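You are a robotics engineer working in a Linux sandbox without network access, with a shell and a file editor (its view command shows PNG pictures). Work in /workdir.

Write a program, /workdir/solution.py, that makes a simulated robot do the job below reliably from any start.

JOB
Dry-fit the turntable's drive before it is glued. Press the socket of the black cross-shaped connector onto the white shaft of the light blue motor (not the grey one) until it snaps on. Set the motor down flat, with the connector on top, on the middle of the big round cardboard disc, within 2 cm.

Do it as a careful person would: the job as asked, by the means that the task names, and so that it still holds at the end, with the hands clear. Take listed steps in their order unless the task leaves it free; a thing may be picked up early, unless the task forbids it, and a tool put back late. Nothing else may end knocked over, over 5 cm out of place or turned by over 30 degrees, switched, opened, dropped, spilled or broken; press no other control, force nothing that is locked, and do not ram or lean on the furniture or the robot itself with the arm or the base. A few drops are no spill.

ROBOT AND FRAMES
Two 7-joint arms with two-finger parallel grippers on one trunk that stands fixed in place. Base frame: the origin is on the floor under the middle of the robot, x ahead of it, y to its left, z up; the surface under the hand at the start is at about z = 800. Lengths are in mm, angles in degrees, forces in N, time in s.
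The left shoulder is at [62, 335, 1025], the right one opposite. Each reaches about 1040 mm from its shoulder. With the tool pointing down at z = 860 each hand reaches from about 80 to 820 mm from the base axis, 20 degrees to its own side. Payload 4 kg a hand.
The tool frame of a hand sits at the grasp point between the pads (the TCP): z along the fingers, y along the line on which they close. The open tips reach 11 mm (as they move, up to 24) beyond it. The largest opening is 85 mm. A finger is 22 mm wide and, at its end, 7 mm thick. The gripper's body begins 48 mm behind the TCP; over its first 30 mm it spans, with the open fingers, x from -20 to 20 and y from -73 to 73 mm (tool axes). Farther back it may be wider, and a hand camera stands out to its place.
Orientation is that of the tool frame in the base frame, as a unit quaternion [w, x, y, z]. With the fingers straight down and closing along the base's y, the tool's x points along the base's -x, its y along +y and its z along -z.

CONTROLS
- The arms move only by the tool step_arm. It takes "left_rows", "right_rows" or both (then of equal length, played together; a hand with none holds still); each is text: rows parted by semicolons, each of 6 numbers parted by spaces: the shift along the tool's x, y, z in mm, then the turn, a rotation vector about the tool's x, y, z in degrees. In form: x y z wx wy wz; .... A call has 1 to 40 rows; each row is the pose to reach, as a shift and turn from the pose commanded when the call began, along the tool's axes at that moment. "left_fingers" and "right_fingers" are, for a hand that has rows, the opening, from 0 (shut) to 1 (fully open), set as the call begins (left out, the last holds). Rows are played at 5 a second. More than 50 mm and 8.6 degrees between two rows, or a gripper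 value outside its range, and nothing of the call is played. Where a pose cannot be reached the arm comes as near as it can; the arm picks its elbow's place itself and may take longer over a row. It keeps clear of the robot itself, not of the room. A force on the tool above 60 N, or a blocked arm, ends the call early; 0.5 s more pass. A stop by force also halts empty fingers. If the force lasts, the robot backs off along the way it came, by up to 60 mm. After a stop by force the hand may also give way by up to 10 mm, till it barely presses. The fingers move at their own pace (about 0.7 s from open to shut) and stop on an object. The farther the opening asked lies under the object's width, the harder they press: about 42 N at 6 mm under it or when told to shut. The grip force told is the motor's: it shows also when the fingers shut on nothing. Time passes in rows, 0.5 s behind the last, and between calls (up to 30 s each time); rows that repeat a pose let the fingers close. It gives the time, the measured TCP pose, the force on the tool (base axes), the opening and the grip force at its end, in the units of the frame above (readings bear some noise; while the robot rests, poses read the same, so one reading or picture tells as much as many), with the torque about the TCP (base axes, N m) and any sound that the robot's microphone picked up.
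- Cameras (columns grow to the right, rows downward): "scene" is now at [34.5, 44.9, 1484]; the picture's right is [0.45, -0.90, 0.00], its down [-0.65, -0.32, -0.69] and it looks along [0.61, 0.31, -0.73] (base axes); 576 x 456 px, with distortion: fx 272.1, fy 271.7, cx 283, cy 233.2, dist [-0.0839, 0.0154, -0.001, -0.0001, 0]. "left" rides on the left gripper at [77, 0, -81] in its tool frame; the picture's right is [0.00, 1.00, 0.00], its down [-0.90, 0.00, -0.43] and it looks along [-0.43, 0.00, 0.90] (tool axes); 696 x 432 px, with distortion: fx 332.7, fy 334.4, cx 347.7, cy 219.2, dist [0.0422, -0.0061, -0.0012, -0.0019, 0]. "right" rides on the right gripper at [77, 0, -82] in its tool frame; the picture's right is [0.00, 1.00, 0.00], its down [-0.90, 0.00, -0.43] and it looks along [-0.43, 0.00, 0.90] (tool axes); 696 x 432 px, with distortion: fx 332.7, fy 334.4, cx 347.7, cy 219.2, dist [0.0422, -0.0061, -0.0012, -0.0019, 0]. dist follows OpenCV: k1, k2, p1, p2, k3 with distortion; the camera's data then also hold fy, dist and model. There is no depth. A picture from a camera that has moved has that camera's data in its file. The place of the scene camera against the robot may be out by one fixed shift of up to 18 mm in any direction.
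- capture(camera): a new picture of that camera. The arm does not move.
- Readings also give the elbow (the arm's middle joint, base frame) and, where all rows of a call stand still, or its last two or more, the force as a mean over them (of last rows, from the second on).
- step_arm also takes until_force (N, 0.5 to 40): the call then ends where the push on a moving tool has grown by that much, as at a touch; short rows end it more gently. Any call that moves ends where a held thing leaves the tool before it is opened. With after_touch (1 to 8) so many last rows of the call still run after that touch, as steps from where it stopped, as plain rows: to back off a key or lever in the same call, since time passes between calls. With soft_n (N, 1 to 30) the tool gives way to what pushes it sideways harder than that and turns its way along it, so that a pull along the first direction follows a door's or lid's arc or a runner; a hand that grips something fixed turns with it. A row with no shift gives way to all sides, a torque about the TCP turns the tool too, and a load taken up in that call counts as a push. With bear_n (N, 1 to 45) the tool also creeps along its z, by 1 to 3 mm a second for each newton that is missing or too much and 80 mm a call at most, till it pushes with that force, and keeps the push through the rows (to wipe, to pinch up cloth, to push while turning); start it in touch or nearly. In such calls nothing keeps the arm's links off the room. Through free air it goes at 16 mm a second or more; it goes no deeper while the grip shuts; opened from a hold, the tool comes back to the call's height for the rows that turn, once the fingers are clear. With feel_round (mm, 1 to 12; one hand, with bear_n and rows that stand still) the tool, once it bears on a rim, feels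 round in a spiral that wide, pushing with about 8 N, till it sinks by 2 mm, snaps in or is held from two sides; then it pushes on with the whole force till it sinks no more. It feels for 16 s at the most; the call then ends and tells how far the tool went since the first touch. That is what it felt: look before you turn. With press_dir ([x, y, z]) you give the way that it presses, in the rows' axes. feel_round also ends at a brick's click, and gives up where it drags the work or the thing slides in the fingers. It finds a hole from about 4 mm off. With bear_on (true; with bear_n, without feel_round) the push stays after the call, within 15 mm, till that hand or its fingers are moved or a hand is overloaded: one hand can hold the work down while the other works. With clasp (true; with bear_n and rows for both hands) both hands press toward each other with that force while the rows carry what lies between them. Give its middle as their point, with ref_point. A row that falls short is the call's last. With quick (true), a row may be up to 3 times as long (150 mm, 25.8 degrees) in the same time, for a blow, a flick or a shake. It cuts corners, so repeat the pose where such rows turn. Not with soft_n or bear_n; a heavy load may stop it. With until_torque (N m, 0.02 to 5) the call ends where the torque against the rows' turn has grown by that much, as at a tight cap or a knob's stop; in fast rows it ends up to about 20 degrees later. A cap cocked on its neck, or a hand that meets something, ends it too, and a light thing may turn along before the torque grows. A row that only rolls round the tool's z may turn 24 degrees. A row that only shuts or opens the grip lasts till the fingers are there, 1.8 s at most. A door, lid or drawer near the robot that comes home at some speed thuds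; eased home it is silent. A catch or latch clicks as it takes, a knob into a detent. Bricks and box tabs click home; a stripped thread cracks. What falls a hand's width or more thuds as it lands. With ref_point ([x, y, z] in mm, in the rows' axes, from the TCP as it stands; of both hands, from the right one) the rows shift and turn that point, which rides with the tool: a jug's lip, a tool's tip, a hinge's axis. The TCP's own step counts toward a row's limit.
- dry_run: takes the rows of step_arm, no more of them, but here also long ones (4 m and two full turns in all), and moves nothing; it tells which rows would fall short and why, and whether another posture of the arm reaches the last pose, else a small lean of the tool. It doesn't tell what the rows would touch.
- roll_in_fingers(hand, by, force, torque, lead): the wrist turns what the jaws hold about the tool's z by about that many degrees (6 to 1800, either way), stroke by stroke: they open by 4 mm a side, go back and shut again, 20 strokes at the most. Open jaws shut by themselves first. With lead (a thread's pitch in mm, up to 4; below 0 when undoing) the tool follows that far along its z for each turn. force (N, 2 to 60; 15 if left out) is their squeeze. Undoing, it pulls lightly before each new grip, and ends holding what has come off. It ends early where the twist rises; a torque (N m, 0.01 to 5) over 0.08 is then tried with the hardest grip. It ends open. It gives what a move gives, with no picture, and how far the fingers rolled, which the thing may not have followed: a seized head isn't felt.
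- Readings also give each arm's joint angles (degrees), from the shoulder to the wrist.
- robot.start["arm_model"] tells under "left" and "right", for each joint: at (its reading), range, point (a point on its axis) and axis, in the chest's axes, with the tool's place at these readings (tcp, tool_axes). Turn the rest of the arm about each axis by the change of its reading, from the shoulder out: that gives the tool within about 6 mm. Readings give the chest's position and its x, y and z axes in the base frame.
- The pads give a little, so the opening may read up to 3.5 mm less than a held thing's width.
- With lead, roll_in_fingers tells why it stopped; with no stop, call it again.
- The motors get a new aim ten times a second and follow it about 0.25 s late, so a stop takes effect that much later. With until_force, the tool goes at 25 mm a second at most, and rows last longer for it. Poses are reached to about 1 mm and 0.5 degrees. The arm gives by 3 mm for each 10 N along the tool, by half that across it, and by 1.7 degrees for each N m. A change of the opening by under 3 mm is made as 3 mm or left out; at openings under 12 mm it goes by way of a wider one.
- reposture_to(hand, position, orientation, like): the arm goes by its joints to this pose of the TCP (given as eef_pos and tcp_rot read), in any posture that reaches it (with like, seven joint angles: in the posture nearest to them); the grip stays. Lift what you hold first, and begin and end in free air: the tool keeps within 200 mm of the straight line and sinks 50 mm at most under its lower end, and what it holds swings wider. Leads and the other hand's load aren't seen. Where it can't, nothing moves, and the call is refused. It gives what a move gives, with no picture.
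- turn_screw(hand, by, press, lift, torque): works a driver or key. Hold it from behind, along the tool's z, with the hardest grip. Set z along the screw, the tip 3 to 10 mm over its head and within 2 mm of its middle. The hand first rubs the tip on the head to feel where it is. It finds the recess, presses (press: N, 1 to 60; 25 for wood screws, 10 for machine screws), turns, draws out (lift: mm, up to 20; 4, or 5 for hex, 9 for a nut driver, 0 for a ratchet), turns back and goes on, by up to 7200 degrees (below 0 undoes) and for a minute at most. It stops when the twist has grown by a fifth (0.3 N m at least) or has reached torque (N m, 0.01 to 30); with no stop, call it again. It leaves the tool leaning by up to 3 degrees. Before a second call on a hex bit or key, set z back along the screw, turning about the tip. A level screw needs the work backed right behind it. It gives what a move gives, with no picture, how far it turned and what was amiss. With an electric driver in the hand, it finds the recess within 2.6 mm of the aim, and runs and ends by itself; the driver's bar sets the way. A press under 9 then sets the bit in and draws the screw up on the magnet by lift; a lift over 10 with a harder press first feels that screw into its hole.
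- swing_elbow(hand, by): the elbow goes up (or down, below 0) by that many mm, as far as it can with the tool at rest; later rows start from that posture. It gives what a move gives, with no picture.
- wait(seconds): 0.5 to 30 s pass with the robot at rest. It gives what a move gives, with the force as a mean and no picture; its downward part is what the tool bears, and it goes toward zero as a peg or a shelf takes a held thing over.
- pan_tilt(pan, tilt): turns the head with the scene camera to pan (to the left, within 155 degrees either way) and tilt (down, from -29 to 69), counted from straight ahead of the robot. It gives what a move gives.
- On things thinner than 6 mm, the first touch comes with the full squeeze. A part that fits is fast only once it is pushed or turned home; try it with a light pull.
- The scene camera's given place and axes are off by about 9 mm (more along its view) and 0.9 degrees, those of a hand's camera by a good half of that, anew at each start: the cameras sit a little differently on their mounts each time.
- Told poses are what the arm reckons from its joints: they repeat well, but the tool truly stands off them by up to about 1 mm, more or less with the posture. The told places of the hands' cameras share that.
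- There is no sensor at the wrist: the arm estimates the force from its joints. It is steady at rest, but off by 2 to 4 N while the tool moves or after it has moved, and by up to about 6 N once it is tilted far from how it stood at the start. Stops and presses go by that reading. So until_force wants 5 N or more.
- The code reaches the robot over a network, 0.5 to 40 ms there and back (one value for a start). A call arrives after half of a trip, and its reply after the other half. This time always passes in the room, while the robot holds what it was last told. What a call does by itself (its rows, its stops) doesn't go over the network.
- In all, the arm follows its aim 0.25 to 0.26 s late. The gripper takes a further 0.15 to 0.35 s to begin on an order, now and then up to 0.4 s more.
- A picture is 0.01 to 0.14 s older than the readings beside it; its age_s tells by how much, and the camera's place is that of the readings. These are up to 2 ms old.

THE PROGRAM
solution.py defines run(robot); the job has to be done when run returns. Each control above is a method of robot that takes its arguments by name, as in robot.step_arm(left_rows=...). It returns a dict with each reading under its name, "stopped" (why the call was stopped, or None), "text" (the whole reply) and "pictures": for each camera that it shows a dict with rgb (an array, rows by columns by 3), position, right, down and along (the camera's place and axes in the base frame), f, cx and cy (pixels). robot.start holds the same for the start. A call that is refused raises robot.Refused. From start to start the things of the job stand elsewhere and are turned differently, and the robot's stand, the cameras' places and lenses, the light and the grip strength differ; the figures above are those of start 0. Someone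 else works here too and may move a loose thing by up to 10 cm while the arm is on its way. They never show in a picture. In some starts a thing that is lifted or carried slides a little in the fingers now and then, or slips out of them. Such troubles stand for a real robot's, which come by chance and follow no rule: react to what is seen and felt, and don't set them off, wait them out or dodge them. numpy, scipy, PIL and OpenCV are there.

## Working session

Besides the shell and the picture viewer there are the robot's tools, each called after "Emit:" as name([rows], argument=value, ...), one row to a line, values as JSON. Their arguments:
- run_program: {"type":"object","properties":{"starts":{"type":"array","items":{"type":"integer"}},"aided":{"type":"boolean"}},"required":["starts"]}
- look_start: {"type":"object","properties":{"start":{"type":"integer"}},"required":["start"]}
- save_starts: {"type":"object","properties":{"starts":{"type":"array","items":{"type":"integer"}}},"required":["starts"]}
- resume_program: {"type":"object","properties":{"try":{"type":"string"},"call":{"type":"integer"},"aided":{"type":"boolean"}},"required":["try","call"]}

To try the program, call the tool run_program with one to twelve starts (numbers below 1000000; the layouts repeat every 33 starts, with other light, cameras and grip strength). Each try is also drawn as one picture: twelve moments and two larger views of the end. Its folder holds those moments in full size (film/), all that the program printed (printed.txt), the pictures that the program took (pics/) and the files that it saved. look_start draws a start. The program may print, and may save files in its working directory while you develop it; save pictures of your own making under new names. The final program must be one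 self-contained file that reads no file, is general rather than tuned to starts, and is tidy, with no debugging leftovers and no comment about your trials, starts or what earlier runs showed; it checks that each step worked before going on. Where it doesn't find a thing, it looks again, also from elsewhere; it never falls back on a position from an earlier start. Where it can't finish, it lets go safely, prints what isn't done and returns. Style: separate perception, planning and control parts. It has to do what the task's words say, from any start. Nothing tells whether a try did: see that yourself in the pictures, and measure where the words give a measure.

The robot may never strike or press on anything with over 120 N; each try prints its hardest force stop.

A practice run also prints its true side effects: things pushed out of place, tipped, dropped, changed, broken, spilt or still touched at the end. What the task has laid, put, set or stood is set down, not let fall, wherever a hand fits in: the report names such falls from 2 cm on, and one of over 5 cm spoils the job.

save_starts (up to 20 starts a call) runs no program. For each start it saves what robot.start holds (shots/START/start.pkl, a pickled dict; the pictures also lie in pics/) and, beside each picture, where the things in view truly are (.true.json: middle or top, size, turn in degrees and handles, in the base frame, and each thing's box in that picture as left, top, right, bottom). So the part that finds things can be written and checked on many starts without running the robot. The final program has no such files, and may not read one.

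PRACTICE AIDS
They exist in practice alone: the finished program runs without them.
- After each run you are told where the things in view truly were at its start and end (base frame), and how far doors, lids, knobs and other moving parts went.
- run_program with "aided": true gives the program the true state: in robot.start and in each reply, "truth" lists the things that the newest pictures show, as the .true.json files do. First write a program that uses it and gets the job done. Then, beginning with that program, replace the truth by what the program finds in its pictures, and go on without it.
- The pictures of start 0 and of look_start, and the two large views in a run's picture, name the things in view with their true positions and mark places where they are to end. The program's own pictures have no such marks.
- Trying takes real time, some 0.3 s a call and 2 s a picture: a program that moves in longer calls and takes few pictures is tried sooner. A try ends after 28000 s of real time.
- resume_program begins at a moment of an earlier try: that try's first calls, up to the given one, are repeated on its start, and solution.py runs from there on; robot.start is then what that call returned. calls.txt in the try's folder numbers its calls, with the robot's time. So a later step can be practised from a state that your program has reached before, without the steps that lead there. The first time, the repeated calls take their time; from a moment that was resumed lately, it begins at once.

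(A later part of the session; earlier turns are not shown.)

Emit:
run_program(starts=[3,5,9,10,13,14,20,21], aided=true)

```text
start 3: the program ran to its end; ended at 55 s after 38 calls; force stops 0; side effects: connector is still touched; picture: runs/010_start3/film.png
truly, at the start (base frame, mm): blue motor shaft middle [528.0, 43.0, 830.0], turned to 0.0 degrees (shut 0.0, open 360.0); blue turntable motor middle [507.0, 38.0, 812.0], turned -167.0 degrees; cardboard disc middle top [800.0, -50.0, 804.0], turned -90.0 degrees; black cross connector middle [546.0, -148.0, 807.0], turned -90.0 degrees; super glue tube middle [699.0, -348.0, 805.0], turned 118.0 degrees; super glue tube cap middle [726.0, -334.0, 806.0], turned 118.0 degrees; big cardboard offcut middle [695.0, 269.0, 802.0], turned -88.0 degrees; pencil middle [725.0, -475.0, 804.0], turned -76.0 degrees; middle black plastic scrap middle [835.0, -338.0, 801.0], turned -115.0 degrees; cardboard disc middle [799.0, -49.0, 804.0], turned -90.0 degrees
truly, at the end (base frame, mm): blue motor shaft middle [458.0, 73.0, 830.0], turned to -0.0 degrees (shut 0.0, open 360.0); blue turntable motor middle [437.0, 68.0, 812.0], turned -164.0 degrees; cardboard disc middle top [800.0, -50.0, 804.0], turned -90.0 degrees; black cross connector middle [460.0, 73.0, 838.0], turned -165.0 degrees; big cardboard offcut middle [695.0, 269.0, 802.0], turned -88.0 degrees; cardboard disc middle [799.0, -49.0, 804.0], turned -90.0 degrees; motor lead connector middle [715.0, 566.0, 805.0], turned -32.0 degrees; motor lead middle [678.0, 722.0, 811.0]
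truly, parts that move: blue motor shaft turns from 0 (shut) to 360 (open) degrees: 0 at the start, 0 to 0 on the way, -0 at the end

start 5: the program ran to its end; ended at 55 s after 37 calls; force stops 0; side effects: connector is still touched; picture: runs/010_start5/film.png
truly, at the start (base frame, mm): blue motor shaft middle [475.0, 13.0, 830.0], turned to 0.0 degrees (shut 0.0, open 360.0); blue turntable motor middle [492.0, 28.0, 812.0], turned 42.0 degrees; cardboard disc middle top [800.0, 0.0, 804.0], turned -90.0 degrees; big cardboard offcut middle [695.0, 319.0, 802.0], turned -88.0 degrees; black cross connector middle [546.0, -98.0, 807.0], turned -90.0 degrees; super glue tube middle [699.0, -298.0, 805.0], turned 118.0 degrees; super glue tube cap middle [726.0, -284.0, 806.0], turned 118.0 degrees
truly, at the end (base frame, mm): blue motor shaft middle [476.0, 14.0, 830.0], turned to 0.0 degrees (shut 0.0, open 360.0); blue turntable motor middle [492.0, 28.0, 812.0], turned 42.0 degrees; black cross connector middle [474.0, 13.0, 838.0], turned 43.0 degrees; cardboard disc middle [799.0, 1.0, 804.0], turned -90.0 degrees; big cardboard offcut middle [695.0, 319.0, 802.0], turned -88.0 degrees; super glue tube middle [699.0, -298.0, 805.0], turned 118.0 degrees; motor lead connector middle [715.0, 616.0, 805.0], turned -32.0 degrees
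truly, parts that move: blue motor shaft turns from 0 (shut) to 360 (open) degrees: 0 at the start, 0 to 0 on the way, 0 at the end

start 9: the program ran to its end; ended at 56 s after 38 calls; force stops 0; side effects: connector is still touched; picture: runs/010_start9/film.png
truly, at the start (base frame, mm): blue motor shaft middle [401.0, -56.0, 830.0], turned to 0.0 degrees (shut 0.0, open 360.0); blue turntable motor middle [410.0, -36.0, 812.0], turned 65.0 degrees; cardboard disc middle top [800.0, 0.0, 804.0], turned -90.0 degrees; black cross connector middle [546.0, -98.0, 807.0], turned -90.0 degrees; super glue tube middle [699.0, -298.0, 805.0], turned 118.0 degrees; big cardboard offcut middle [695.0, 319.0, 802.0], turned -88.0 degrees; super glue tube cap middle [726.0, -284.0, 806.0], turned 118.0 degrees; cardboard disc middle [799.0, 0.0, 804.0], turned -90.0 degrees; pencil middle [725.0, -425.0, 804.0], turned -76.0 degrees; middle black plastic scrap middle [835.0, -288.0, 801.0], turned -115.0 degrees
truly, at the end (base frame, mm): blue turntable motor middle [410.0, -36.0, 812.0], turned 65.0 degrees; cardboard disc middle top [800.0, 0.0, 804.0], turned -90.0 degrees; black cross connector middle [400.0, -57.0, 837.0], turned 66.0 degrees; big cardboard offcut middle [695.0, 319.0, 802.0], turned -88.0 degrees; super glue tube middle [699.0, -298.0, 805.0], turned 118.0 degrees; cardboard disc middle [799.0, 0.0, 804.0], turned -90.0 degrees; motor lead connector middle [715.0, 616.0, 805.0], turned -32.0 degrees
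truly, parts that move: blue motor shaft turns from 0 (shut) to 360 (open) degrees: 0 at the start, 0 to 0 on the way, 0 at the end

start 10: the program ran to its end; ended at 56 s after 41 calls; force stops 0; side effects: connector is still touched; picture: runs/010_start10/film.png
truly, at the start (base frame, mm): blue motor shaft middle [480.0, 29.0, 830.0], turned to 0.0 degrees (shut 0.0, open 360.0); blue turntable motor middle [491.0, 10.0, 812.0], turned -60.0 degrees; cardboard disc middle top [800.0, -50.0, 804.0], turned -90.0 degrees; black cross connector middle [546.0, -148.0, 807.0], turned -90.0 degrees; super glue tube middle [699.0, -348.0, 805.0], turned 118.0 degrees; super glue tube cap middle [726.0, -334.0, 806.0], turned 118.0 degrees; big cardboard offcut middle [695.0, 269.0, 802.0], turned -88.0 degrees; pencil middle [725.0, -475.0, 804.0], turned -76.0 degrees
truly, at the end (base frame, mm): blue motor shaft middle [481.0, 30.0, 830.0], turned to 0.0 degrees (shut 0.0, open 360.0); blue turntable motor middle [491.0, 11.0, 812.0], turned -60.0 degrees; cardboard disc middle top [800.0, -50.0, 804.0], turned -90.0 degrees; black cross connector middle [480.0, 32.0, 833.0], turned -59.0 degrees; big cardboard offcut middle [695.0, 269.0, 802.0], turned -88.0 degrees; cardboard disc middle [799.0, -50.0, 804.0], turned -90.0 degrees; motor lead connector middle [715.0, 566.0, 805.0], turned -32.0 degrees; motor lead middle [678.0, 722.0, 811.0]; super glue tube middle [699.0, -348.0, 805.0], turned 118.0 degrees; super glue tube cap middle [726.0, -334.0, 806.0], turned 118.0 degrees
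truly, parts that move: blue motor shaft turns from 0 (shut) to 360 (open) degrees: 0 at the start, 0 to 0 on the way, 0 at the end

start 13: the program ran to its end; ended at 53 s after 38 calls; force stops 0; side effects: connector is still touched; picture: runs/010_start13/film.png
truly, at the start (base frame, mm): blue motor shaft middle [427.0, 27.0, 830.0], turned to 0.0 degrees (shut 0.0, open 360.0); blue turntable motor middle [433.0, 6.0, 812.0], turned -76.0 degrees; cardboard disc middle top [750.0, 0.0, 804.0], turned -90.0 degrees; black cross connector middle [496.0, -98.0, 807.0], turned -90.0 degrees; super glue tube middle [649.0, -298.0, 805.0], turned 118.0 degrees; super glue tube cap middle [676.0, -284.0, 806.0], turned 118.0 degrees; pencil middle [675.0, -425.0, 804.0], turned -76.0 degrees; big cardboard offcut middle [645.0, 319.0, 802.0], turned -88.0 degrees; middle black plastic scrap middle [785.0, -288.0, 801.0], turned -115.0 degrees; cardboard disc middle [749.0, 0.0, 804.0], turned -90.0 degrees; long black plastic scrap middle [855.0, -292.0, 801.0], turned -28.0 degrees
truly, at the end (base frame, mm): blue motor shaft middle [428.0, 27.0, 830.0], turned to 0.0 degrees (shut 0.0, open 360.0); blue turntable motor middle [433.0, 6.0, 812.0], turned -76.0 degrees; cardboard disc middle top [750.0, 0.0, 804.0], turned -90.0 degrees; black cross connector middle [428.0, 29.0, 838.0], turned -75.0 degrees; cardboard disc middle [749.0, 0.0, 804.0], turned -90.0 degrees; big cardboard offcut middle [645.0, 319.0, 802.0], turned -88.0 degrees; motor lead connector middle [665.0, 616.0, 805.0], turned -32.0 degrees; super glue tube middle [649.0, -298.0, 805.0], turned 118.0 degrees; super glue tube cap middle [676.0, -284.0, 806.0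], turned 118.0 degrees; right turn button middle [762.0, 459.0, 835.0], turned to -0.0 degrees (shut 0.0, open 90.0); left turn button middle [762.0, 541.0, 835.0], turned to 0.0 degrees (shut 0.0, open 90.0); motor lead middle [628.0, 772.0, 811.0]; plywood display base middle [780.0, 500.0, 816.0], turned 180.0 degrees
truly, parts that move: blue motor shaft turns from 0 (shut) to 360 (open) degrees: 0 at the start, 0 to 0 on the way, 0 at the end; right turn button turns from 0 (shut) to 90 (open) degrees: -0 at the start, -0 to -0 on the way, -0 at the end; left turn button turns from 0 (shut) to 90 (open) degrees: 0 at the start, 0 to 0 on the way, 0 at the end; glue stick in the gun slides from 0 (shut) to 72 (open) mm: 0 at the start, 0 to 0 on the way, 0 at the end

start 14: the program ran to its end; ended at 57 s after 43 calls; force stops 0; side effects: connector is still touched; picture: runs/010_start14/film.png
truly, at the start (base frame, mm): blue motor shaft middle [471.0, 51.0, 830.0], turned to 0.0 degrees (shut 0.0, open 360.0); blue turntable motor middle [457.0, 34.0, 812.0], turned -127.0 degrees; cardboard disc middle top [750.0, 0.0, 804.0], turned -90.0 degrees; black cross connector middle [496.0, -98.0, 807.0], turned -90.0 degrees; super glue tube middle [649.0, -298.0, 805.0], turned 118.0 degrees; big cardboard offcut middle [645.0, 319.0, 802.0], turned -88.0 degrees; super glue tube cap middle [676.0, -284.0, 806.0], turned 118.0 degrees; cardboard disc middle [749.0, 0.0, 804.0], turned -90.0 degrees; pencil middle [675.0, -425.0, 804.0], turned -76.0 degrees
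truly, at the end (base frame, mm): blue motor shaft middle [471.0, 52.0, 830.0], turned to 0.0 degrees (shut 0.0, open 360.0); blue turntable motor middle [458.0, 34.0, 812.0], turned -127.0 degrees; cardboard disc middle top [750.0, 0.0, 804.0], turned -90.0 degrees; black cross connector middle [473.0, 53.0, 833.0], turned -126.0 degrees; cardboard disc middle [749.0, 0.0, 804.0], turned -90.0 degrees; big cardboard offcut middle [645.0, 319.0, 802.0], turned -88.0 degrees; motor lead connector middle [665.0, 616.0, 805.0], turned -32.0 degrees; super glue tube middle [649.0, -298.0, 805.0], turned 118.0 degrees; super glue tube cap middle [676.0, -284.0, 806.0], turned 118.0 degrees; left turn button middle [762.0, 541.0, 835.0], turned to 0.0 degrees (shut 0.0, open 90.0); motor lead middle [628.0, 772.0, 811.0]
truly, parts that move: blue motor shaft turns from 0 (shut) to 360 (open) degrees: 0 at the start, 0 to 0 on the way, 0 at the end; left turn button turns from 0 (shut) to 90 (open) degrees: 0 at the start, 0 to 0 on the way, 0 at the end; glue stick in the gun slides from 0 (shut) to 72 (open) mm: 0 at the start, 0 to 0 on the way, 0 at the end

start 20: the program ran to its end; ended at 55 s after 39 calls; force stops 0; side effects: connector is still touched; picture: runs/010_start20/film.png
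truly, at the start (base frame, mm): blue motor shaft middle [466.0, -17.0, 830.0], turned to 0.0 degrees (shut 0.0, open 360.0); blue turntable motor middle [466.0, 5.0, 812.0], turned 90.0 degrees; cardboard disc middle top [750.0, -50.0, 804.0], turned -90.0 degrees; super glue tube middle [649.0, -348.0, 805.0], turned 118.0 degrees; super glue tube cap middle [676.0, -334.0, 806.0], turned 118.0 degrees; big cardboard offcut middle [645.0, 269.0, 802.0], turned -88.0 degrees; black cross connector middle [496.0, -148.0, 807.0], turned -90.0 degrees; pencil middle [675.0, -475.0, 804.0], turned -76.0 degrees; middle black plastic scrap middle [785.0, -338.0, 801.0], turned -115.0 degrees; small cardboard offcut middle [641.0, -609.0, 802.0], turned 1.0 degrees; long black plastic scrap middle [855.0, -342.0, 801.0], turned -28.0 degrees; black test lead middle [864.0, -393.0, 803.0]; black test probe middle [866.0, -412.0, 806.0], turned 177.0 degrees; cardboard disc middle [749.0, -50.0, 804.0], turned -90.0 degrees; multimeter dial middle [879.0, -480.0, 833.0], turned to -48.0 degrees (shut -48.0, open 48.0); multimeter middle [878.0, -480.0, 814.0], turned -90.0 degrees
truly, at the end (base frame, mm): blue motor shaft middle [466.0, -17.0, 830.0], turned to -0.0 degrees (shut 0.0, open 360.0); blue turntable motor middle [466.0, 5.0, 812.0], turned 90.0 degrees; black cross connector middle [465.0, -19.0, 837.0], turned 90.0 degrees; cardboard disc middle [749.0, -50.0, 804.0], turned -90.0 degrees; big cardboard offcut middle [645.0, 269.0, 802.0], turned -88.0 degrees; motor lead connector middle [665.0, 566.0, 805.0], turned -32.0 degrees; super glue tube middle [649.0, -348.0, 805.0], turned 118.0 degrees; motor lead middle [628.0, 722.0, 811.0]; left turn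 button middle [762.0, 491.0, 835.0], turned to 0.0 degrees (shut 0.0, open 90.0)
truly, parts that move: blue motor shaft turns from 0 (shut) to 360 (open) degrees: 0 at the start, 0 to 0 on the way, -0 at the end; multimeter dial turns from -48 (shut) to 48 (open) degrees: -48 at the start, -48 to -48 on the way, -48 at the end; left turn button turns from 0 (shut) to 90 (open) degrees: 0 at the start, 0 to 0 on the way, 0 at the end; glue stick in the gun slides from 0 (shut) to 72 (open) mm: 0 at the start, 0 to 0 on the way, 0 at the end

start 21: the program ran to its end; ended at 56 s after 39 calls; force stops 0; side effects: connector is still touched; picture: runs/010_start21/film.png
truly, at the start (base frame, mm): blue motor shaft middle [532.0, -17.0, 830.0], turned to 0.0 degrees (shut 0.0, open 360.0); blue turntable motor middle [530.0, 4.0, 812.0], turned 95.0 degrees; cardboard disc middle top [800.0, -50.0, 804.0], turned -90.0 degrees; black cross connector middle [546.0, -148.0, 807.0], turned -90.0 degrees; super glue tube middle [699.0, -348.0, 805.0], turned 118.0 degrees; super glue tube cap middle [726.0, -334.0, 806.0], turned 118.0 degrees; big cardboard offcut middle [695.0, 269.0, 802.0], turned -88.0 degrees; pencil middle [725.0, -475.0, 804.0], turned -76.0 degrees
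truly, at the end (base frame, mm): blue motor shaft middle [532.0, -17.0, 830.0], turned to -0.0 degrees (shut 0.0, open 360.0); blue turntable motor middle [530.0, 5.0, 812.0], turned 95.0 degrees; black cross connector middle [532.0, -19.0, 838.0], turned 95.0 degrees; cardboard disc middle [799.0, -50.0, 804.0], turned -90.0 degrees; big cardboard offcut middle [695.0, 269.0, 802.0], turned -88.0 degrees; super glue tube middle [699.0, -348.0, 805.0], turned 118.0 degrees; motor lead connector middle [715.0, 566.0, 805.0], turned -32.0 degrees; motor lead middle [678.0, 722.0, 811.0]
truly, parts that move: blue motor shaft turns from 0 (shut) to 360 (open) degrees: 0 at the start, 0 to 0 on the way, -0 at the end
```

```bash
cd /workdir; tail -n 3 runs/010*/log.txt
```

```text
==> runs/010_start10/log.txt <==
held0 [ 0.7 -0.1 -0.3] yaw 0.1 tilt 0.1 47.0 33.7
  motor [487.7  17.1 800. ] yaw -60.0 tilt 0.0 0.79 moved [-0.5 -0.5  0. ] held [ 0.  -0.   0.1] yaw -0.6 tilt 0.9 0.93
PUSH [-0.   0.1  2.5] F0 -1.1 0.4/0N -0.4/3N [-0.   0.1] -1.2/4N -1.8/6N -2.3/8N -3.3/9N -3.4/10N -3.9/13N -4.4/15N -4.8/16N -5.2/18N -7.9/16Nsnap -9.6/16N -9.7/18N -9.7/20N -9.7/23N -9.8/24N 33.7 [-0.4  1.1 -9.8]

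==> runs/010_start13/log.txt <==
held0 [-0.  -0.  -0.3] yaw -0.1 tilt 0.3 47.0 33.7
  motor [430.3  12.3 800. ] yaw -75.3 tilt 0.0 0.83 moved [-0.6 -0.6  0. ] held [-0.  -1.  -0.7] yaw -0.2 tilt 0.8 1.00
PUSH [0.4 0.4 2.9] F0 -0.5 -0.5/-0N -0.6/1N [0.1 0.6] -0.8/4N -1.0/7N -0.9/9N -2.4/9N -2.5/11N -2.9/13N -4.3/14N -4.3/16N -4.6/19N -4.7/21N -5.1/23N -5.2/25N 33.7 [-0.3  0.3 -5.2]

==> runs/010_start14/log.txt <==
held0 [ 0.2  0.2 -0.4] yaw -0.1 tilt 0.2 47.0 33.7
  motor [462.2  40.1 800. ] yaw -127.2 tilt 0.0 0.83 moved [-0.5 -0.6  0. ] held [-0.9 -0.1 -1.2] yaw -1.1 tilt 0.9 0.98
PUSH [-0.5  0.2  3.1] F0 -0.7 -0.6/0N -1.1/1N [-0.3  0.2] -1.5/3N -2.0/4N -2.6/6N -2.9/7N -3.2/9N -4.2/9N -4.5/12N -5.0/13N -5.0/15N -5.3/17N -5.5/20N -5.9/22N -6.0/24N -8.5/21N -10.5/22Nsnap -10.6/23N -10.7/25N 33.7 [ -1.4   0.2 -10.7]

==> runs/010_start20/log.txt <==
held0 [ 0.  -0.6 -0.1] yaw 0.0 tilt 0.2 47.0 33.5
  motor [465.8  -2.7 800. ] yaw 89.4 tilt 0.0 0.76 moved [-0.6 -0.4  0. ] held [-0.6  0.4 -0.5] yaw -0.9 tilt 1.2 0.97
PUSH [-0.4 -0.2  3.1] F0 -1.0 -0.4/1N -0.6/2N [ 0.2 -0.3] -0.9/5N -1.6/6N -2.1/8N -2.5/9N -3.8/10N -4.0/12N -4.3/14N -4.6/16N -4.8/17N -5.0/19N -5.5/22N -5.7/25N 33.5 [ 0.  -0.6 -5.7]

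==> runs/010_start21/log.txt <==
held0 [ 0.4  0.2 -0.2] yaw 0.1 tilt 0.1 47.0 33.5
  motor [531.4  -2.4 800. ] yaw 95.0 tilt 0.0 0.82 moved [-0.7 -0.4  0. ] held [-0.4 -0.6 -0.5] yaw -0.3 tilt 0.1 0.98
PUSH [ 0.  -0.   2.4] F0 0.2 -0.0/0N -0.3/2N [ 0.1 -0.1] -0.9/6N -1.1/8N -2.2/8N -2.3/10N -2.9/12N -4.0/12N -4.0/14N -4.3/17N -4.5/19N -4.9/20N -5.1/22N -5.4/25N 33.5 [-0.5 -0.4 -5.4]

==> runs/010_start3/log.txt <==
held0 [-0.5 -0.1  0. ] yaw 0.1 tilt 0.3 227.0 33.6
  motor [443.6  69.1 800. ] yaw -164.9 tilt 0.0 0.77 moved [ 0.  -0.1  0. ] held [-0.6 -0.1  0.7] yaw 0.5 tilt 2.0 0.93
PUSH [0.8 0.2 2.8] F0 0.4 0.4/1N -0.1/4N [-0.2  0.3] -0.1/5N -0.9/7N -1.1/9N -1.6/10N -1.9/12N -3.0/12N -3.2/15N -3.5/17N -3.9/18N -4.2/22N -4.5/23N -4.5/25N 33.6 [-0.7 -0.5 -4.5]

==> runs/010_start5/log.txt <==
held0 [0.6 0.2 0. ] yaw -0.1 tilt 0.1 47.0 33.6
  motor [485.3  24.  800. ] yaw 42.3 tilt 0.0 0.82 moved [-0.4  0.   0. ] held [-0.   0.9  0.2] yaw -0.2 tilt 1.3 0.88
PUSH [-0.3  0.7  3. ] F0 -0.8 -0.3/1N -0.4/2N [0.4 0.5] -0.6/6N -1.1/8N -1.4/10N -1.8/12N -2.2/14N -3.6/14N -3.6/16N -3.9/19N -4.1/21N -4.3/23N -4.5/24N 33.6 [ 0.4  0.1 -4.5]

==> runs/010_start9/log.txt <==
held0 [-0.1  0.6  0.1] yaw -0.1 tilt 0.3 47.0 33.6
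  motor [406.7 -44.  800. ] yaw 65.5 tilt 0.0 0.83 moved [-0.6  0.2  0. ] held [-0.6  0.1 -0.2] yaw -0.4 tilt 2.5 0.96
PUSH [-0.1  0.5  3. ] F0 1.0 -0.7/-0N -1.0/2N [0.3 0.1] -1.2/4N -2.8/6N -3.8/7N -4.1/8N -4.8/10N -5.2/12N -5.5/15N -5.8/18N -6.0/21N -6.0/24N -6.0/26N 33.6 [ 0.5 -0.3 -6. ]
```

```bash
cd /workdir && ls && wc -l src/* && cat src/a_geometry.py src/b_models.py
```

```text
cal5.pkl
dbg.py
dev.py
geo.py
lib.py
mont.py
mp.py
offcal.py
p1.py
p2.py
p3.py
p4.py
p5.py
p6.py
p7.py
p8.py
pics
runs
shots
show.py
solution.py
src
start0
t1.py
t2.py
t3.py
v
   85 src/a_geometry.py
  101 src/b_models.py
  278 src/c_perception.py
   67 src/d_planning.py
  129 src/e_control.py
  660 total
"""Press the cross connector onto the blue motor and set the motor on the disc.

Parts: geometry, models, perception, planning, control and the job itself.
Lengths are in mm, angles in degrees and forces in N, in the base frame.
"""
from dataclasses import dataclass

import cv2
import numpy as np
from scipy.optimize import least_squares
from scipy.spatial.transform import Rotation

# =============================================================================
# Geometry
# =============================================================================

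UP = np.array([0.0, 0.0, 1.0])


def wrap(angle):
    return (angle + 180.0) % 360.0 - 180.0


def direction(angle):
    """Level unit vector with the given azimuth."""
    return np.array([np.cos(np.radians(angle)), np.sin(np.radians(angle)), 0.0])


def azimuth(vector):
    return float(np.degrees(np.arctan2(vector[1], vector[0])))


def turn(vector):
    return Rotation.from_rotvec(vector, degrees=True).as_matrix()


def at_height(point, z):
    return np.array([point[0], point[1], z], float)


def level_distance(a, b):
    return float(np.hypot(a[0] - b[0], a[1] - b[1]))


def arc(radius, start, end, centre=(0.0, 0.0)):
    angles = np.radians(np.linspace(start, end, int(abs(end - start) / 10) + 2))
    return np.c_[np.cos(angles), np.sin(angles)] * radius + centre


def box(xs, ys, zs):
    return np.array([(x, y, z) for x in xs for y in ys for z in zs], float)


@dataclass
class Pose:
    """A rigid frame: the columns of `axes` are its axes."""
    origin: np.ndarray
    axes: np.ndarray

    @staticmethod
    def level(origin, yaw):
        return Pose(np.array(origin, float), turn(UP * yaw))

    def __call__(self, points):
        return np.asarray(points, float) @ self.axes.T + self.origin

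    def __matmul__(self, other):
        return Pose(self(other.origin), self.axes @ other.axes)

    def inverse(self):
        return Pose(-self.origin @ self.axes, self.axes.T)

    def nudged(self, change):
        """Shifted by change[:3] and turned on the spot by change[3:]."""
        return Pose(self.origin + change[:3], turn(change[3:6]) @ self.axes)

    @property
    def yaw(self):
        return azimuth(self.axes[:, 0])

    @property
    def tilt(self):
        return float(np.degrees(np.arccos(np.clip(self.axes[2, 2], -1, 1))))


# =============================================================================
# Models of the parts and of the gripper
# =============================================================================
# A part's frame lies in its foot, with z up. The flats of the D-shaped shaft
# and of the socket both face +x, so the two fit when their yaws are equal.

TABLE_Z = 800.0
DISC_RADIUS = 165.0
DISC_TOP = TABLE_Z + 4.0

MOTOR_RADIUS = 24.8
MOTOR_HEIGHT = 20.0
SHAFT_TOP = np.array([-14.0, 0.0, 36.0])
SEAT = np.array([-14.0, 0.0, 26.0])
CROSS_HEIGHT = 13.4


@dataclass
class Shape:
    """The top face of a part, and edge points with normals that leave it."""
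    name: str
    outline: np.ndarray
    points: np.ndarray
    normals: np.ndarray
    walls: np.ndarray

    @staticmethod
    def build(name, top, outline, edges):
        """Edges are (counter-clockwise path, height, depth of the wall under it)."""
        points, normals, walls = [], [], []
        for path, z, wall in edges:
            path = np.array(path, float)
            run = np.r_[0, np.cumsum(np.linalg.norm(np.diff(path, axis=0), axis=1))]
            marks = np.linspace(0, run[-1], int(run[-1] / 1.5) + 2)
            ends = np.c_[np.interp(marks, run, path[:, 0]), np.interp(marks, run, path[:, 1])]
            for a, b in zip(ends, ends[1:]):
                points.append(at_height((a + b) / 2, z))
                normals.append(direction(azimuth(b - a) - 90))
                walls.append(wall)
        outline = np.array([at_height(corner, top) for corner in outline])
        return Shape(name, outline, np.array(points), np.array(normals), np.array(walls))

    @property
    def top(self):
        return self.outline[0, 2]


def motor_shape():
    def mirrored(path):
        return np.array(path, float)[::-1] * (1, -1)

    ear = [(7.2, 24.0), (5.6, 30.0), (4.3, 32.2), (2.5, 33.1),
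           (-2.5, 33.1), (-4.3, 32.2), (-5.6, 30.0), (-7.2, 24.0)]
    block = [(39.5, 11.8), (29.5, 11.8), (29.5, 13.6)]
    half = np.vstack([block, arc(24, 35, 72), ear, arc(24, 108, 180)])
    edges = [(ear, MOTOR_HEIGHT, 0.8),
             (arc(23.7, 54, 69), MOTOR_HEIGHT, 0),
             (arc(23.7, 111, 126), MOTOR_HEIGHT, 0),
             (arc(23.7, 148, 180), MOTOR_HEIGHT, 0),
             ([(39.5, 0.0), (39.5, 11.0)], 19.0, 15),
             ([(38.5, 11.8), (31.0, 11.8)], 19.0, 15),
             ([(29.0, 13.6), (22.0, 13.6)], MOTOR_HEIGHT, 18),
             (arc(6.0, 180, 0, SEAT[:2]), MOTOR_HEIGHT + 0.4, 0)]
    edges += [(mirrored(path), z, wall) for path, z, wall in edges]
    return Shape.build("motor", MOTOR_HEIGHT, np.vstack([half, mirrored(half)]), edges)


def cross_shape():
    arms = [
        [(8.9, -3.6), (14.8, -2.9), (19.8, -3.6), (36.1, -3.5),
         (36, 3.5), (24.8, 3.4), (19.8, 4.1), (9.6, 4.8)],
        [(2.5, 11.4), (2.9, 20.7), (2.3, 26.7), (1, 35), (-2.4, 38.7),
         (-5.5, 34.2), (-5.9, 31.7), (-4.9, 23.7), (-5.4, 15.7), (-5.4, 8.9)],
        [(-9.2, 4.9), (-20.2, 4.2), (-30.2, 4), (-37.2, 4.6), (-40.8, 3.7),
         (-40.8, -2), (-37.2, -3.2), (-23.2, -3.8), (-10.7, -3.5)],
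        [(-5.8, -9.7), (-3.4, -11), (-1.5, -20.3), (-1.6, -31.3), (-0.5, -37.7),
         (7, -37), (5.6, -28.3), (5.6, -19.3), (6, -8.8)]]
    edges = [(arm, CROSS_HEIGHT, 1.3) for arm in arms]
    return Shape.build("connector", CROSS_HEIGHT, np.vstack(arms), edges)


MOTOR = motor_shape()
CROSS = cross_shape()


def tip_length(opening):
    """How far the fingertips reach beyond the TCP at this opening."""
    return float(np.interp(opening, [0, 30, 50, 70, 85], [24.0, 23.5, 21.5, 17.0, 11.0]))


def finger_boxes(opening):
    """Boxes in the tool frame that enclose the fingers, with a margin."""
    tip, inner = tip_length(opening), opening / 2
    boxes = []
    for side in (-1, 1):
        boxes.append(box((-13, 13), (side * (inner - 2), side * (inner + 10)), (tip - 40, tip + 2)))
        boxes.append(box((-10, 10), (side * inner, side * (inner + 18)), (tip - 45, tip - 5)))
        boxes.append(box((-18, 18), (side * (inner - 2), side * 75), (-60, tip - 38)))
    return boxes
```

```bash
cd /workdir && cat src/c_perception.py
```

```text
# =============================================================================
# Perception
# =============================================================================

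LOOSE = np.array([15, 15, 8, 1.5, 1.5, 15.0])
RESTING = np.array([15, 15, 0.7, 0.5, 0.5, 15.0])
FREE = np.array([8, 8, 8, 12, 12, 12.0])
MOUNT_SPREAD = np.array([4, 4, 6, 0.5, 0.5, 0.5])


def sample(image, pixels, outside=0.0):
    pixels = np.clip(pixels, -1e4, 1e4).astype(np.float32)
    return cv2.remap(image, pixels[..., 0], pixels[..., 1], cv2.INTER_LINEAR,
                     borderValue=(outside,) * 3)


def plane_grid(centre, half, step):
    """Points of a level square; rows run along y and columns along x."""
    marks = np.arange(-round(half / step), round(half / step) + 1) * step
    x, y = np.meshgrid(marks, marks)
    return np.dstack([x, y, np.zeros_like(x)]) + centre


class View:
    """A picture with its camera; `mount` corrects the camera's told pose."""

    def __init__(self, picture, mount=np.zeros(6)):
        self.rgb = np.asarray(picture["rgb"], np.float32)
        axes = np.stack([picture["right"], picture["down"], picture["along"]], axis=1)
        self.told = Pose(np.array(picture["position"], float), axes)
        self.focal = np.array([picture["f"], picture.get("fy", picture["f"])])
        self.middle = np.array([picture["cx"], picture["cy"]])
        self.distortion = np.array(picture.get("dist", np.zeros(5)), float)
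        self.clear = np.ones(self.rgb.shape[:2], np.float32)
        self.remount(mount)

    def remount(self, mount):
        self.camera = self.told @ Pose(mount[:3], turn(mount[3:]))

    def project(self, points):
        local = (np.asarray(points, float) - self.camera.origin) @ self.camera.axes
        depth = np.maximum(local[..., 2], 1.0)
        x, y = np.clip(local[..., 0] / depth, -2, 2), np.clip(local[..., 1] / depth, -2, 2)
        k1, k2, p1, p2, k3 = self.distortion
        r2 = np.minimum(x * x + y * y, 3.0)
        gain = 1 + r2 * (k1 + r2 * (k2 + r2 * k3))
        u = x * gain + 2 * p1 * x * y + p2 * (r2 + 2 * x * x)
        v = y * gain + 2 * p2 * x * y + p1 * (r2 + 2 * y * y)
        return np.stack([u, v], axis=-1) * self.focal + self.middle

    def pixels_per_mm(self, point):
        return self.focal[0] / np.linalg.norm(point - self.camera.origin)

    def hide(self, corners, margin=0):
        """Mark what lies behind a convex body as not to be seen."""
        hull = cv2.convexHull(np.round(self.project(corners)).astype(np.int32))
        cv2.fillConvexPoly(self.clear, hull, 0.0)
        cv2.polylines(self.clear, [hull], True, 0.0, 2 * margin + 1)

    def sees(self, points):
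        pixels = self.project(points)
        seen = sample(self.clear, pixels if pixels.ndim == 3 else pixels[None]) > 0.99
        return seen.reshape(pixels.shape[:-1])

    def colours(self, points):
        """The colours at those of the points that are in sight."""
        points = points.reshape(-1, 3)
        return sample(self.rgb, self.project(points)[None])[0][self.sees(points)]

    def tint(self, centre, half):
        """Per pixel: 1 for the colour of the surface round `centre`, 0 for any grey."""
        colours = self.colours(plane_grid(centre, half, half / 20))
        if len(colours) < 20:
            colours = self.rgb[::8, ::8].reshape(-1, 3)
        hue = np.median(colours / (colours.mean(axis=1, keepdims=True) + 1), axis=0)
        hue -= hue.mean()
        smooth = cv2.GaussianBlur(self.rgb, (0, 0), 0.7)
        excess = smooth @ hue / max(hue @ hue, 1e-3)
        return (excess / (smooth.mean(axis=2) + 3)).astype(np.float32)


@dataclass
class Sighting:
    """A shape fitted in one view, with the edge points that were matched."""
    pose: Pose
    quality: float
    seen: float
    view: View
    points: np.ndarray
    pixels: np.ndarray
    normals: np.ndarray

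    def misfit(self, pose):
        return np.sum((self.view.project(pose(self.points)) - self.pixels) * self.normals, axis=1)


def match_edges(view, tint, shape, pose, reach):
    """Find the picture's edge within `reach` mm of each visible edge point."""
    facing = np.sum((pose.inverse()(view.camera.origin) - shape.points) * shape.normals, axis=1) > 0
    points = shape.points - np.outer(shape.walls * facing, UP)
    usable = ~(facing & (shape.walls > 3))
    visible = usable & view.sees(pose(points))
    for side in (-1.5, 1.5):
        visible &= view.sees(pose(points + side * shape.normals))
    points, outward = points[visible], shape.normals[visible]
    if len(points) < 12:
        return Sighting(pose, 0.0, 0.0, view, points[:0], np.zeros((0, 2)), np.zeros((0, 2)))

    pixels = view.project(pose(points))
    along = view.project(pose(points + np.cross(UP, outward))) - pixels
    normals = along[:, ::-1] * (1, -1) / (np.linalg.norm(along, axis=1, keepdims=True) + 1e-9)
    out = view.project(pose(points + outward)) - pixels
    normals *= np.sign(np.sum(normals * out, axis=1, keepdims=True))

    scale = view.pixels_per_mm(pose.origin)
    span = max(reach * scale, 2.0)
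    offsets = np.arange(-np.ceil(span) - 3, np.ceil(span) + 3.1, 0.5)
    lines = pixels[:, None] + offsets[:, None] * normals[:, None]
    profile = sample(tint, lines)
    capped = np.clip(profile, 0.0, 0.75)
    rise = np.roll(capped, -3, axis=1) - np.roll(capped, 3, axis=1)
    best = np.argmax(rise * np.where(abs(offsets) <= span, 1 - 0.5 * (offsets / span) ** 2, 0), 1)

    rows = np.arange(len(points))
    near = np.clip(best[:, None] + np.arange(-4, 5), 0, len(offsets) - 1)
    linear = (profile - 0.3) * sample(view.rgb, lines).mean(axis=2)
    slope = np.maximum(np.gradient(linear, axis=1)[rows[:, None], near], 1e-3) ** 2
    shift = np.sum(slope * offsets[near], axis=1) / slope.sum(axis=1)

    found = rise[rows, best] > 0.12
    quality = np.mean(found & (abs(shift) < max(1.0, 0.45 * scale)))
    pixels = pixels + shift[:, None] * normals
    return Sighting(pose, float(quality), visible.sum() / usable.sum(), view,
                    points[found], pixels[found], normals[found])


def softened(misfit, scale):
    """Residuals whose squares grow only slowly for outliers."""
    return np.sign(misfit) * scale * np.sqrt(np.log1p((misfit / scale) ** 2))


def fit_shape(view, tint, shape, guess, spread, reaches=(5.0, 3.0, 1.5, 1.0)):
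    """Draw a shape onto the picture's edges; `spread` is the guess's uncertainty."""
    change = np.zeros(6)
    for reach in reaches:
        match = match_edges(view, tint, shape, guess.nudged(change), reach)
        if len(match.points) < 12:
            break
        change = least_squares(
            lambda c: np.r_[softened(match.misfit(guess.nudged(c)), 0.7 * reach), c / spread],
            change, max_nfev=12).x
    return match_edges(view, tint, shape, guess.nudged(change), 1.0)


def propose(view, tint, shape, centre, half, count):
    """The likeliest level poses of a shape that stands within `half` of `centre`."""
    step, margin = 2.0, 54
    grid = plane_grid(centre + UP * shape.top, half + margin, step)
    grey = np.clip((0.7 - sample(tint, view.project(grid))) / 0.45, 0, 1)
    grey = np.where(view.sees(grid), grey, 0.35).astype(np.float32)
    pad = round(margin / step)
    best = np.full(np.array(grey.shape) - 2 * pad, -1.0, np.float32)
    yaws = np.zeros_like(best)
    for yaw in range(0, 90, 6) if shape is CROSS else range(0, 360, 10):
        face = np.zeros((2 * pad + 1,) * 2, np.float32)
        corners = Pose.level((0, 0, 0), yaw)(shape.outline)[:, :2] / step + pad
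        cv2.fillPoly(face, [np.round(corners * 16).astype(np.int32)], 1.0, shift=4)
        rim = cv2.dilate(face, cv2.getStructuringElement(cv2.MORPH_ELLIPSE, (11, 11))) - face
        score = cv2.matchTemplate(grey, face / face.sum() - rim / rim.sum(), cv2.TM_CCORR)
        yaws[score > best] = yaw
        best = np.maximum(best, score)
    proposals = []
    for _ in range(count):
        _, score, _, (column, row) = cv2.minMaxLoc(best)
        if score < 0.25:
            break
        place = at_height(grid[row + pad, column + pad], centre[2])
        proposals.append((score, Pose.level(place, yaws[row, column])))
        cv2.circle(best, (column, row), round(35 / step), -1.0, -1)
    return proposals


def find_shape(view, shape, centre, half, spread):
    """The best fit of a shape that stands within `half` of `centre`, or None."""
    tint = view.tint(centre, max(half, 90))
    turns = (0, 90, 180, 270) if shape is CROSS else (0, -12, 12)
    for _, guess in propose(view, tint, shape, centre, half, 3):
        fits = [fit_shape(view, tint, shape, Pose.level(guess.origin, guess.yaw + extra), spread)
                for extra in turns]
        best = max(fits, key=lambda fit: fit.quality)
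        if DEBUG: print('   fits', shape.name, round(_, 2), [round(f.quality, 2) for f in fits], round(best.seen, 2))
        if best.quality > 0.65 and best.seen > 0.6:
            return best
    return None


def solve_mount(sightings):
    """The camera's mounting error, from views of one part at rest.

    Returns it with the part's pose and the worst view's median misfit in pixels.
    """
    def misfits(values):
        for sighting in sightings:
            sighting.view.remount(values[:6])
        return [sighting.misfit(guess.nudged(values[6:])) for sighting in sightings]

    last = sightings[-1].pose
    guess = Pose.level(at_height(last.origin, TABLE_Z), last.yaw)
    spread = np.r_[MOUNT_SPREAD, RESTING]
    values = np.zeros(12)
    for scale in (10.0, 0.7):
        values = least_squares(
            lambda v: np.r_[softened(np.concatenate(misfits(v)), scale), 3 * v / spread], values).x
    worst = max(np.median(abs(misfit)) for misfit in misfits(values))
    return values[:6], guess.nudged(values[6:]), worst


def blueness(view, motor):
    """How much bluer a motor's casing is than its bare metal lid (0: grey)."""
    toward = azimuth(motor.inverse()(view.camera.origin))
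    sides = [a for a in range(0, 360, 5)
             if abs(wrap(a - toward)) < 70 and abs(wrap(a)) > 42 and abs(abs(wrap(a)) - 90) > 22]
    wall = [MOTOR_RADIUS * direction(a) + z * UP for a in sides for z in (9, 12, 15, 18)]
    tabs = [23.7 * direction(a + b) + MOTOR_HEIGHT * UP
            for a in (45, 135, 225, 315) for b in range(-4, 5)]
    casing = view.colours(motor(wall + tabs))
    lid = view.colours(motor(plane_grid(np.array([4, 0, MOTOR_HEIGHT]), 10, 2)))
    if not len(casing) or not len(lid):
        return 0.0
    red, green, blue = (np.log(casing + 5) - np.log(np.median(lid, axis=0) + 5)).T
    return float(np.percentile(np.minimum(blue - red, 3 * (blue - green)), 75))


def spot_candidates(view, shape, centre, half):
    """Places in a distant view that look like the part, the best first."""
    tint = view.tint(centre, 300)
    if shape is CROSS:
        # From afar the thin arms lose their colour, but they stay dark.
        light = view.rgb.max(axis=2)
        around = cv2.medianBlur(light.astype(np.uint8), 31) + np.float32(1)
        tint = tint * np.clip(light / around, 0, 1.5) ** 2 + np.maximum(light / around - 1, 0)
    rated = propose(view, tint, shape, centre, half, 8)
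    if shape is MOTOR:
        rated = [(score + np.clip(blueness(view, pose), 0, 0.15) - 0.25, pose) for score, pose in rated]
    rated.sort(key=lambda entry: -entry[0])
    if DEBUG: print('   cand', [(round(float(r), 2), p.origin[:2]) for r, p in rated[:3]])
    return [pose.origin for rating, pose in rated if rating > 0.4]


def find_disc(view, centre, half):
    """The middle of the big cardboard disc's top, or None."""
    step = 2.0
    grid = plane_grid(at_height(centre, DISC_TOP), half + DISC_RADIUS + 20, step)
    red, green, blue = cv2.split(cv2.blur(sample(view.rgb, view.project(grid)), (3, 3)))
    seen = cv2.erode(view.sees(grid).astype(np.uint8), np.ones((5, 5))) > 0
    card = seen & (red > 0.76 * green) & (red > 1.05 * blue) & (green > 1.08 * blue)
    bench = cv2.dilate((seen & (red < 0.72 * green)).astype(np.uint8), np.ones((9, 9))) > 0
    card = cv2.morphologyEx(card.astype(np.uint8), cv2.MORPH_OPEN, np.ones((3, 3)))
    contours, _ = cv2.findContours(card, cv2.RETR_LIST, cv2.CHAIN_APPROX_NONE)
    for contour in sorted(contours, key=cv2.contourArea, reverse=True)[:4]:
        columns, rows = contour[:, 0].T
        rim = grid[rows, columns, :2][bench[rows, columns]]
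        if len(rim) < 100 or cv2.contourArea(contour) * step ** 2 < DISC_RADIUS ** 2:
            continue
        circle = np.r_[grid[rows, columns, :2].mean(axis=0), DISC_RADIUS]
        for scale in (30.0, 8.0, 3.0):
            circle = least_squares(
                lambda c: np.r_[softened(np.linalg.norm(rim - c[:2], axis=1) - c[2], scale),
                                3 * (c[2] - DISC_RADIUS)], circle).x
        spokes = rim - circle[:2]
        on_circle = spokes[abs(np.linalg.norm(spokes, axis=1) - circle[2]) < 6]
        covered = len({azimuth(spoke) // 10 for spoke in on_circle}) / 36
        if DEBUG: print('   disc', circle, covered)
        if covered > 0.5 and abs(circle[2] - DISC_RADIUS) < 12:
            return at_height(circle, DISC_TOP)
    return None
```

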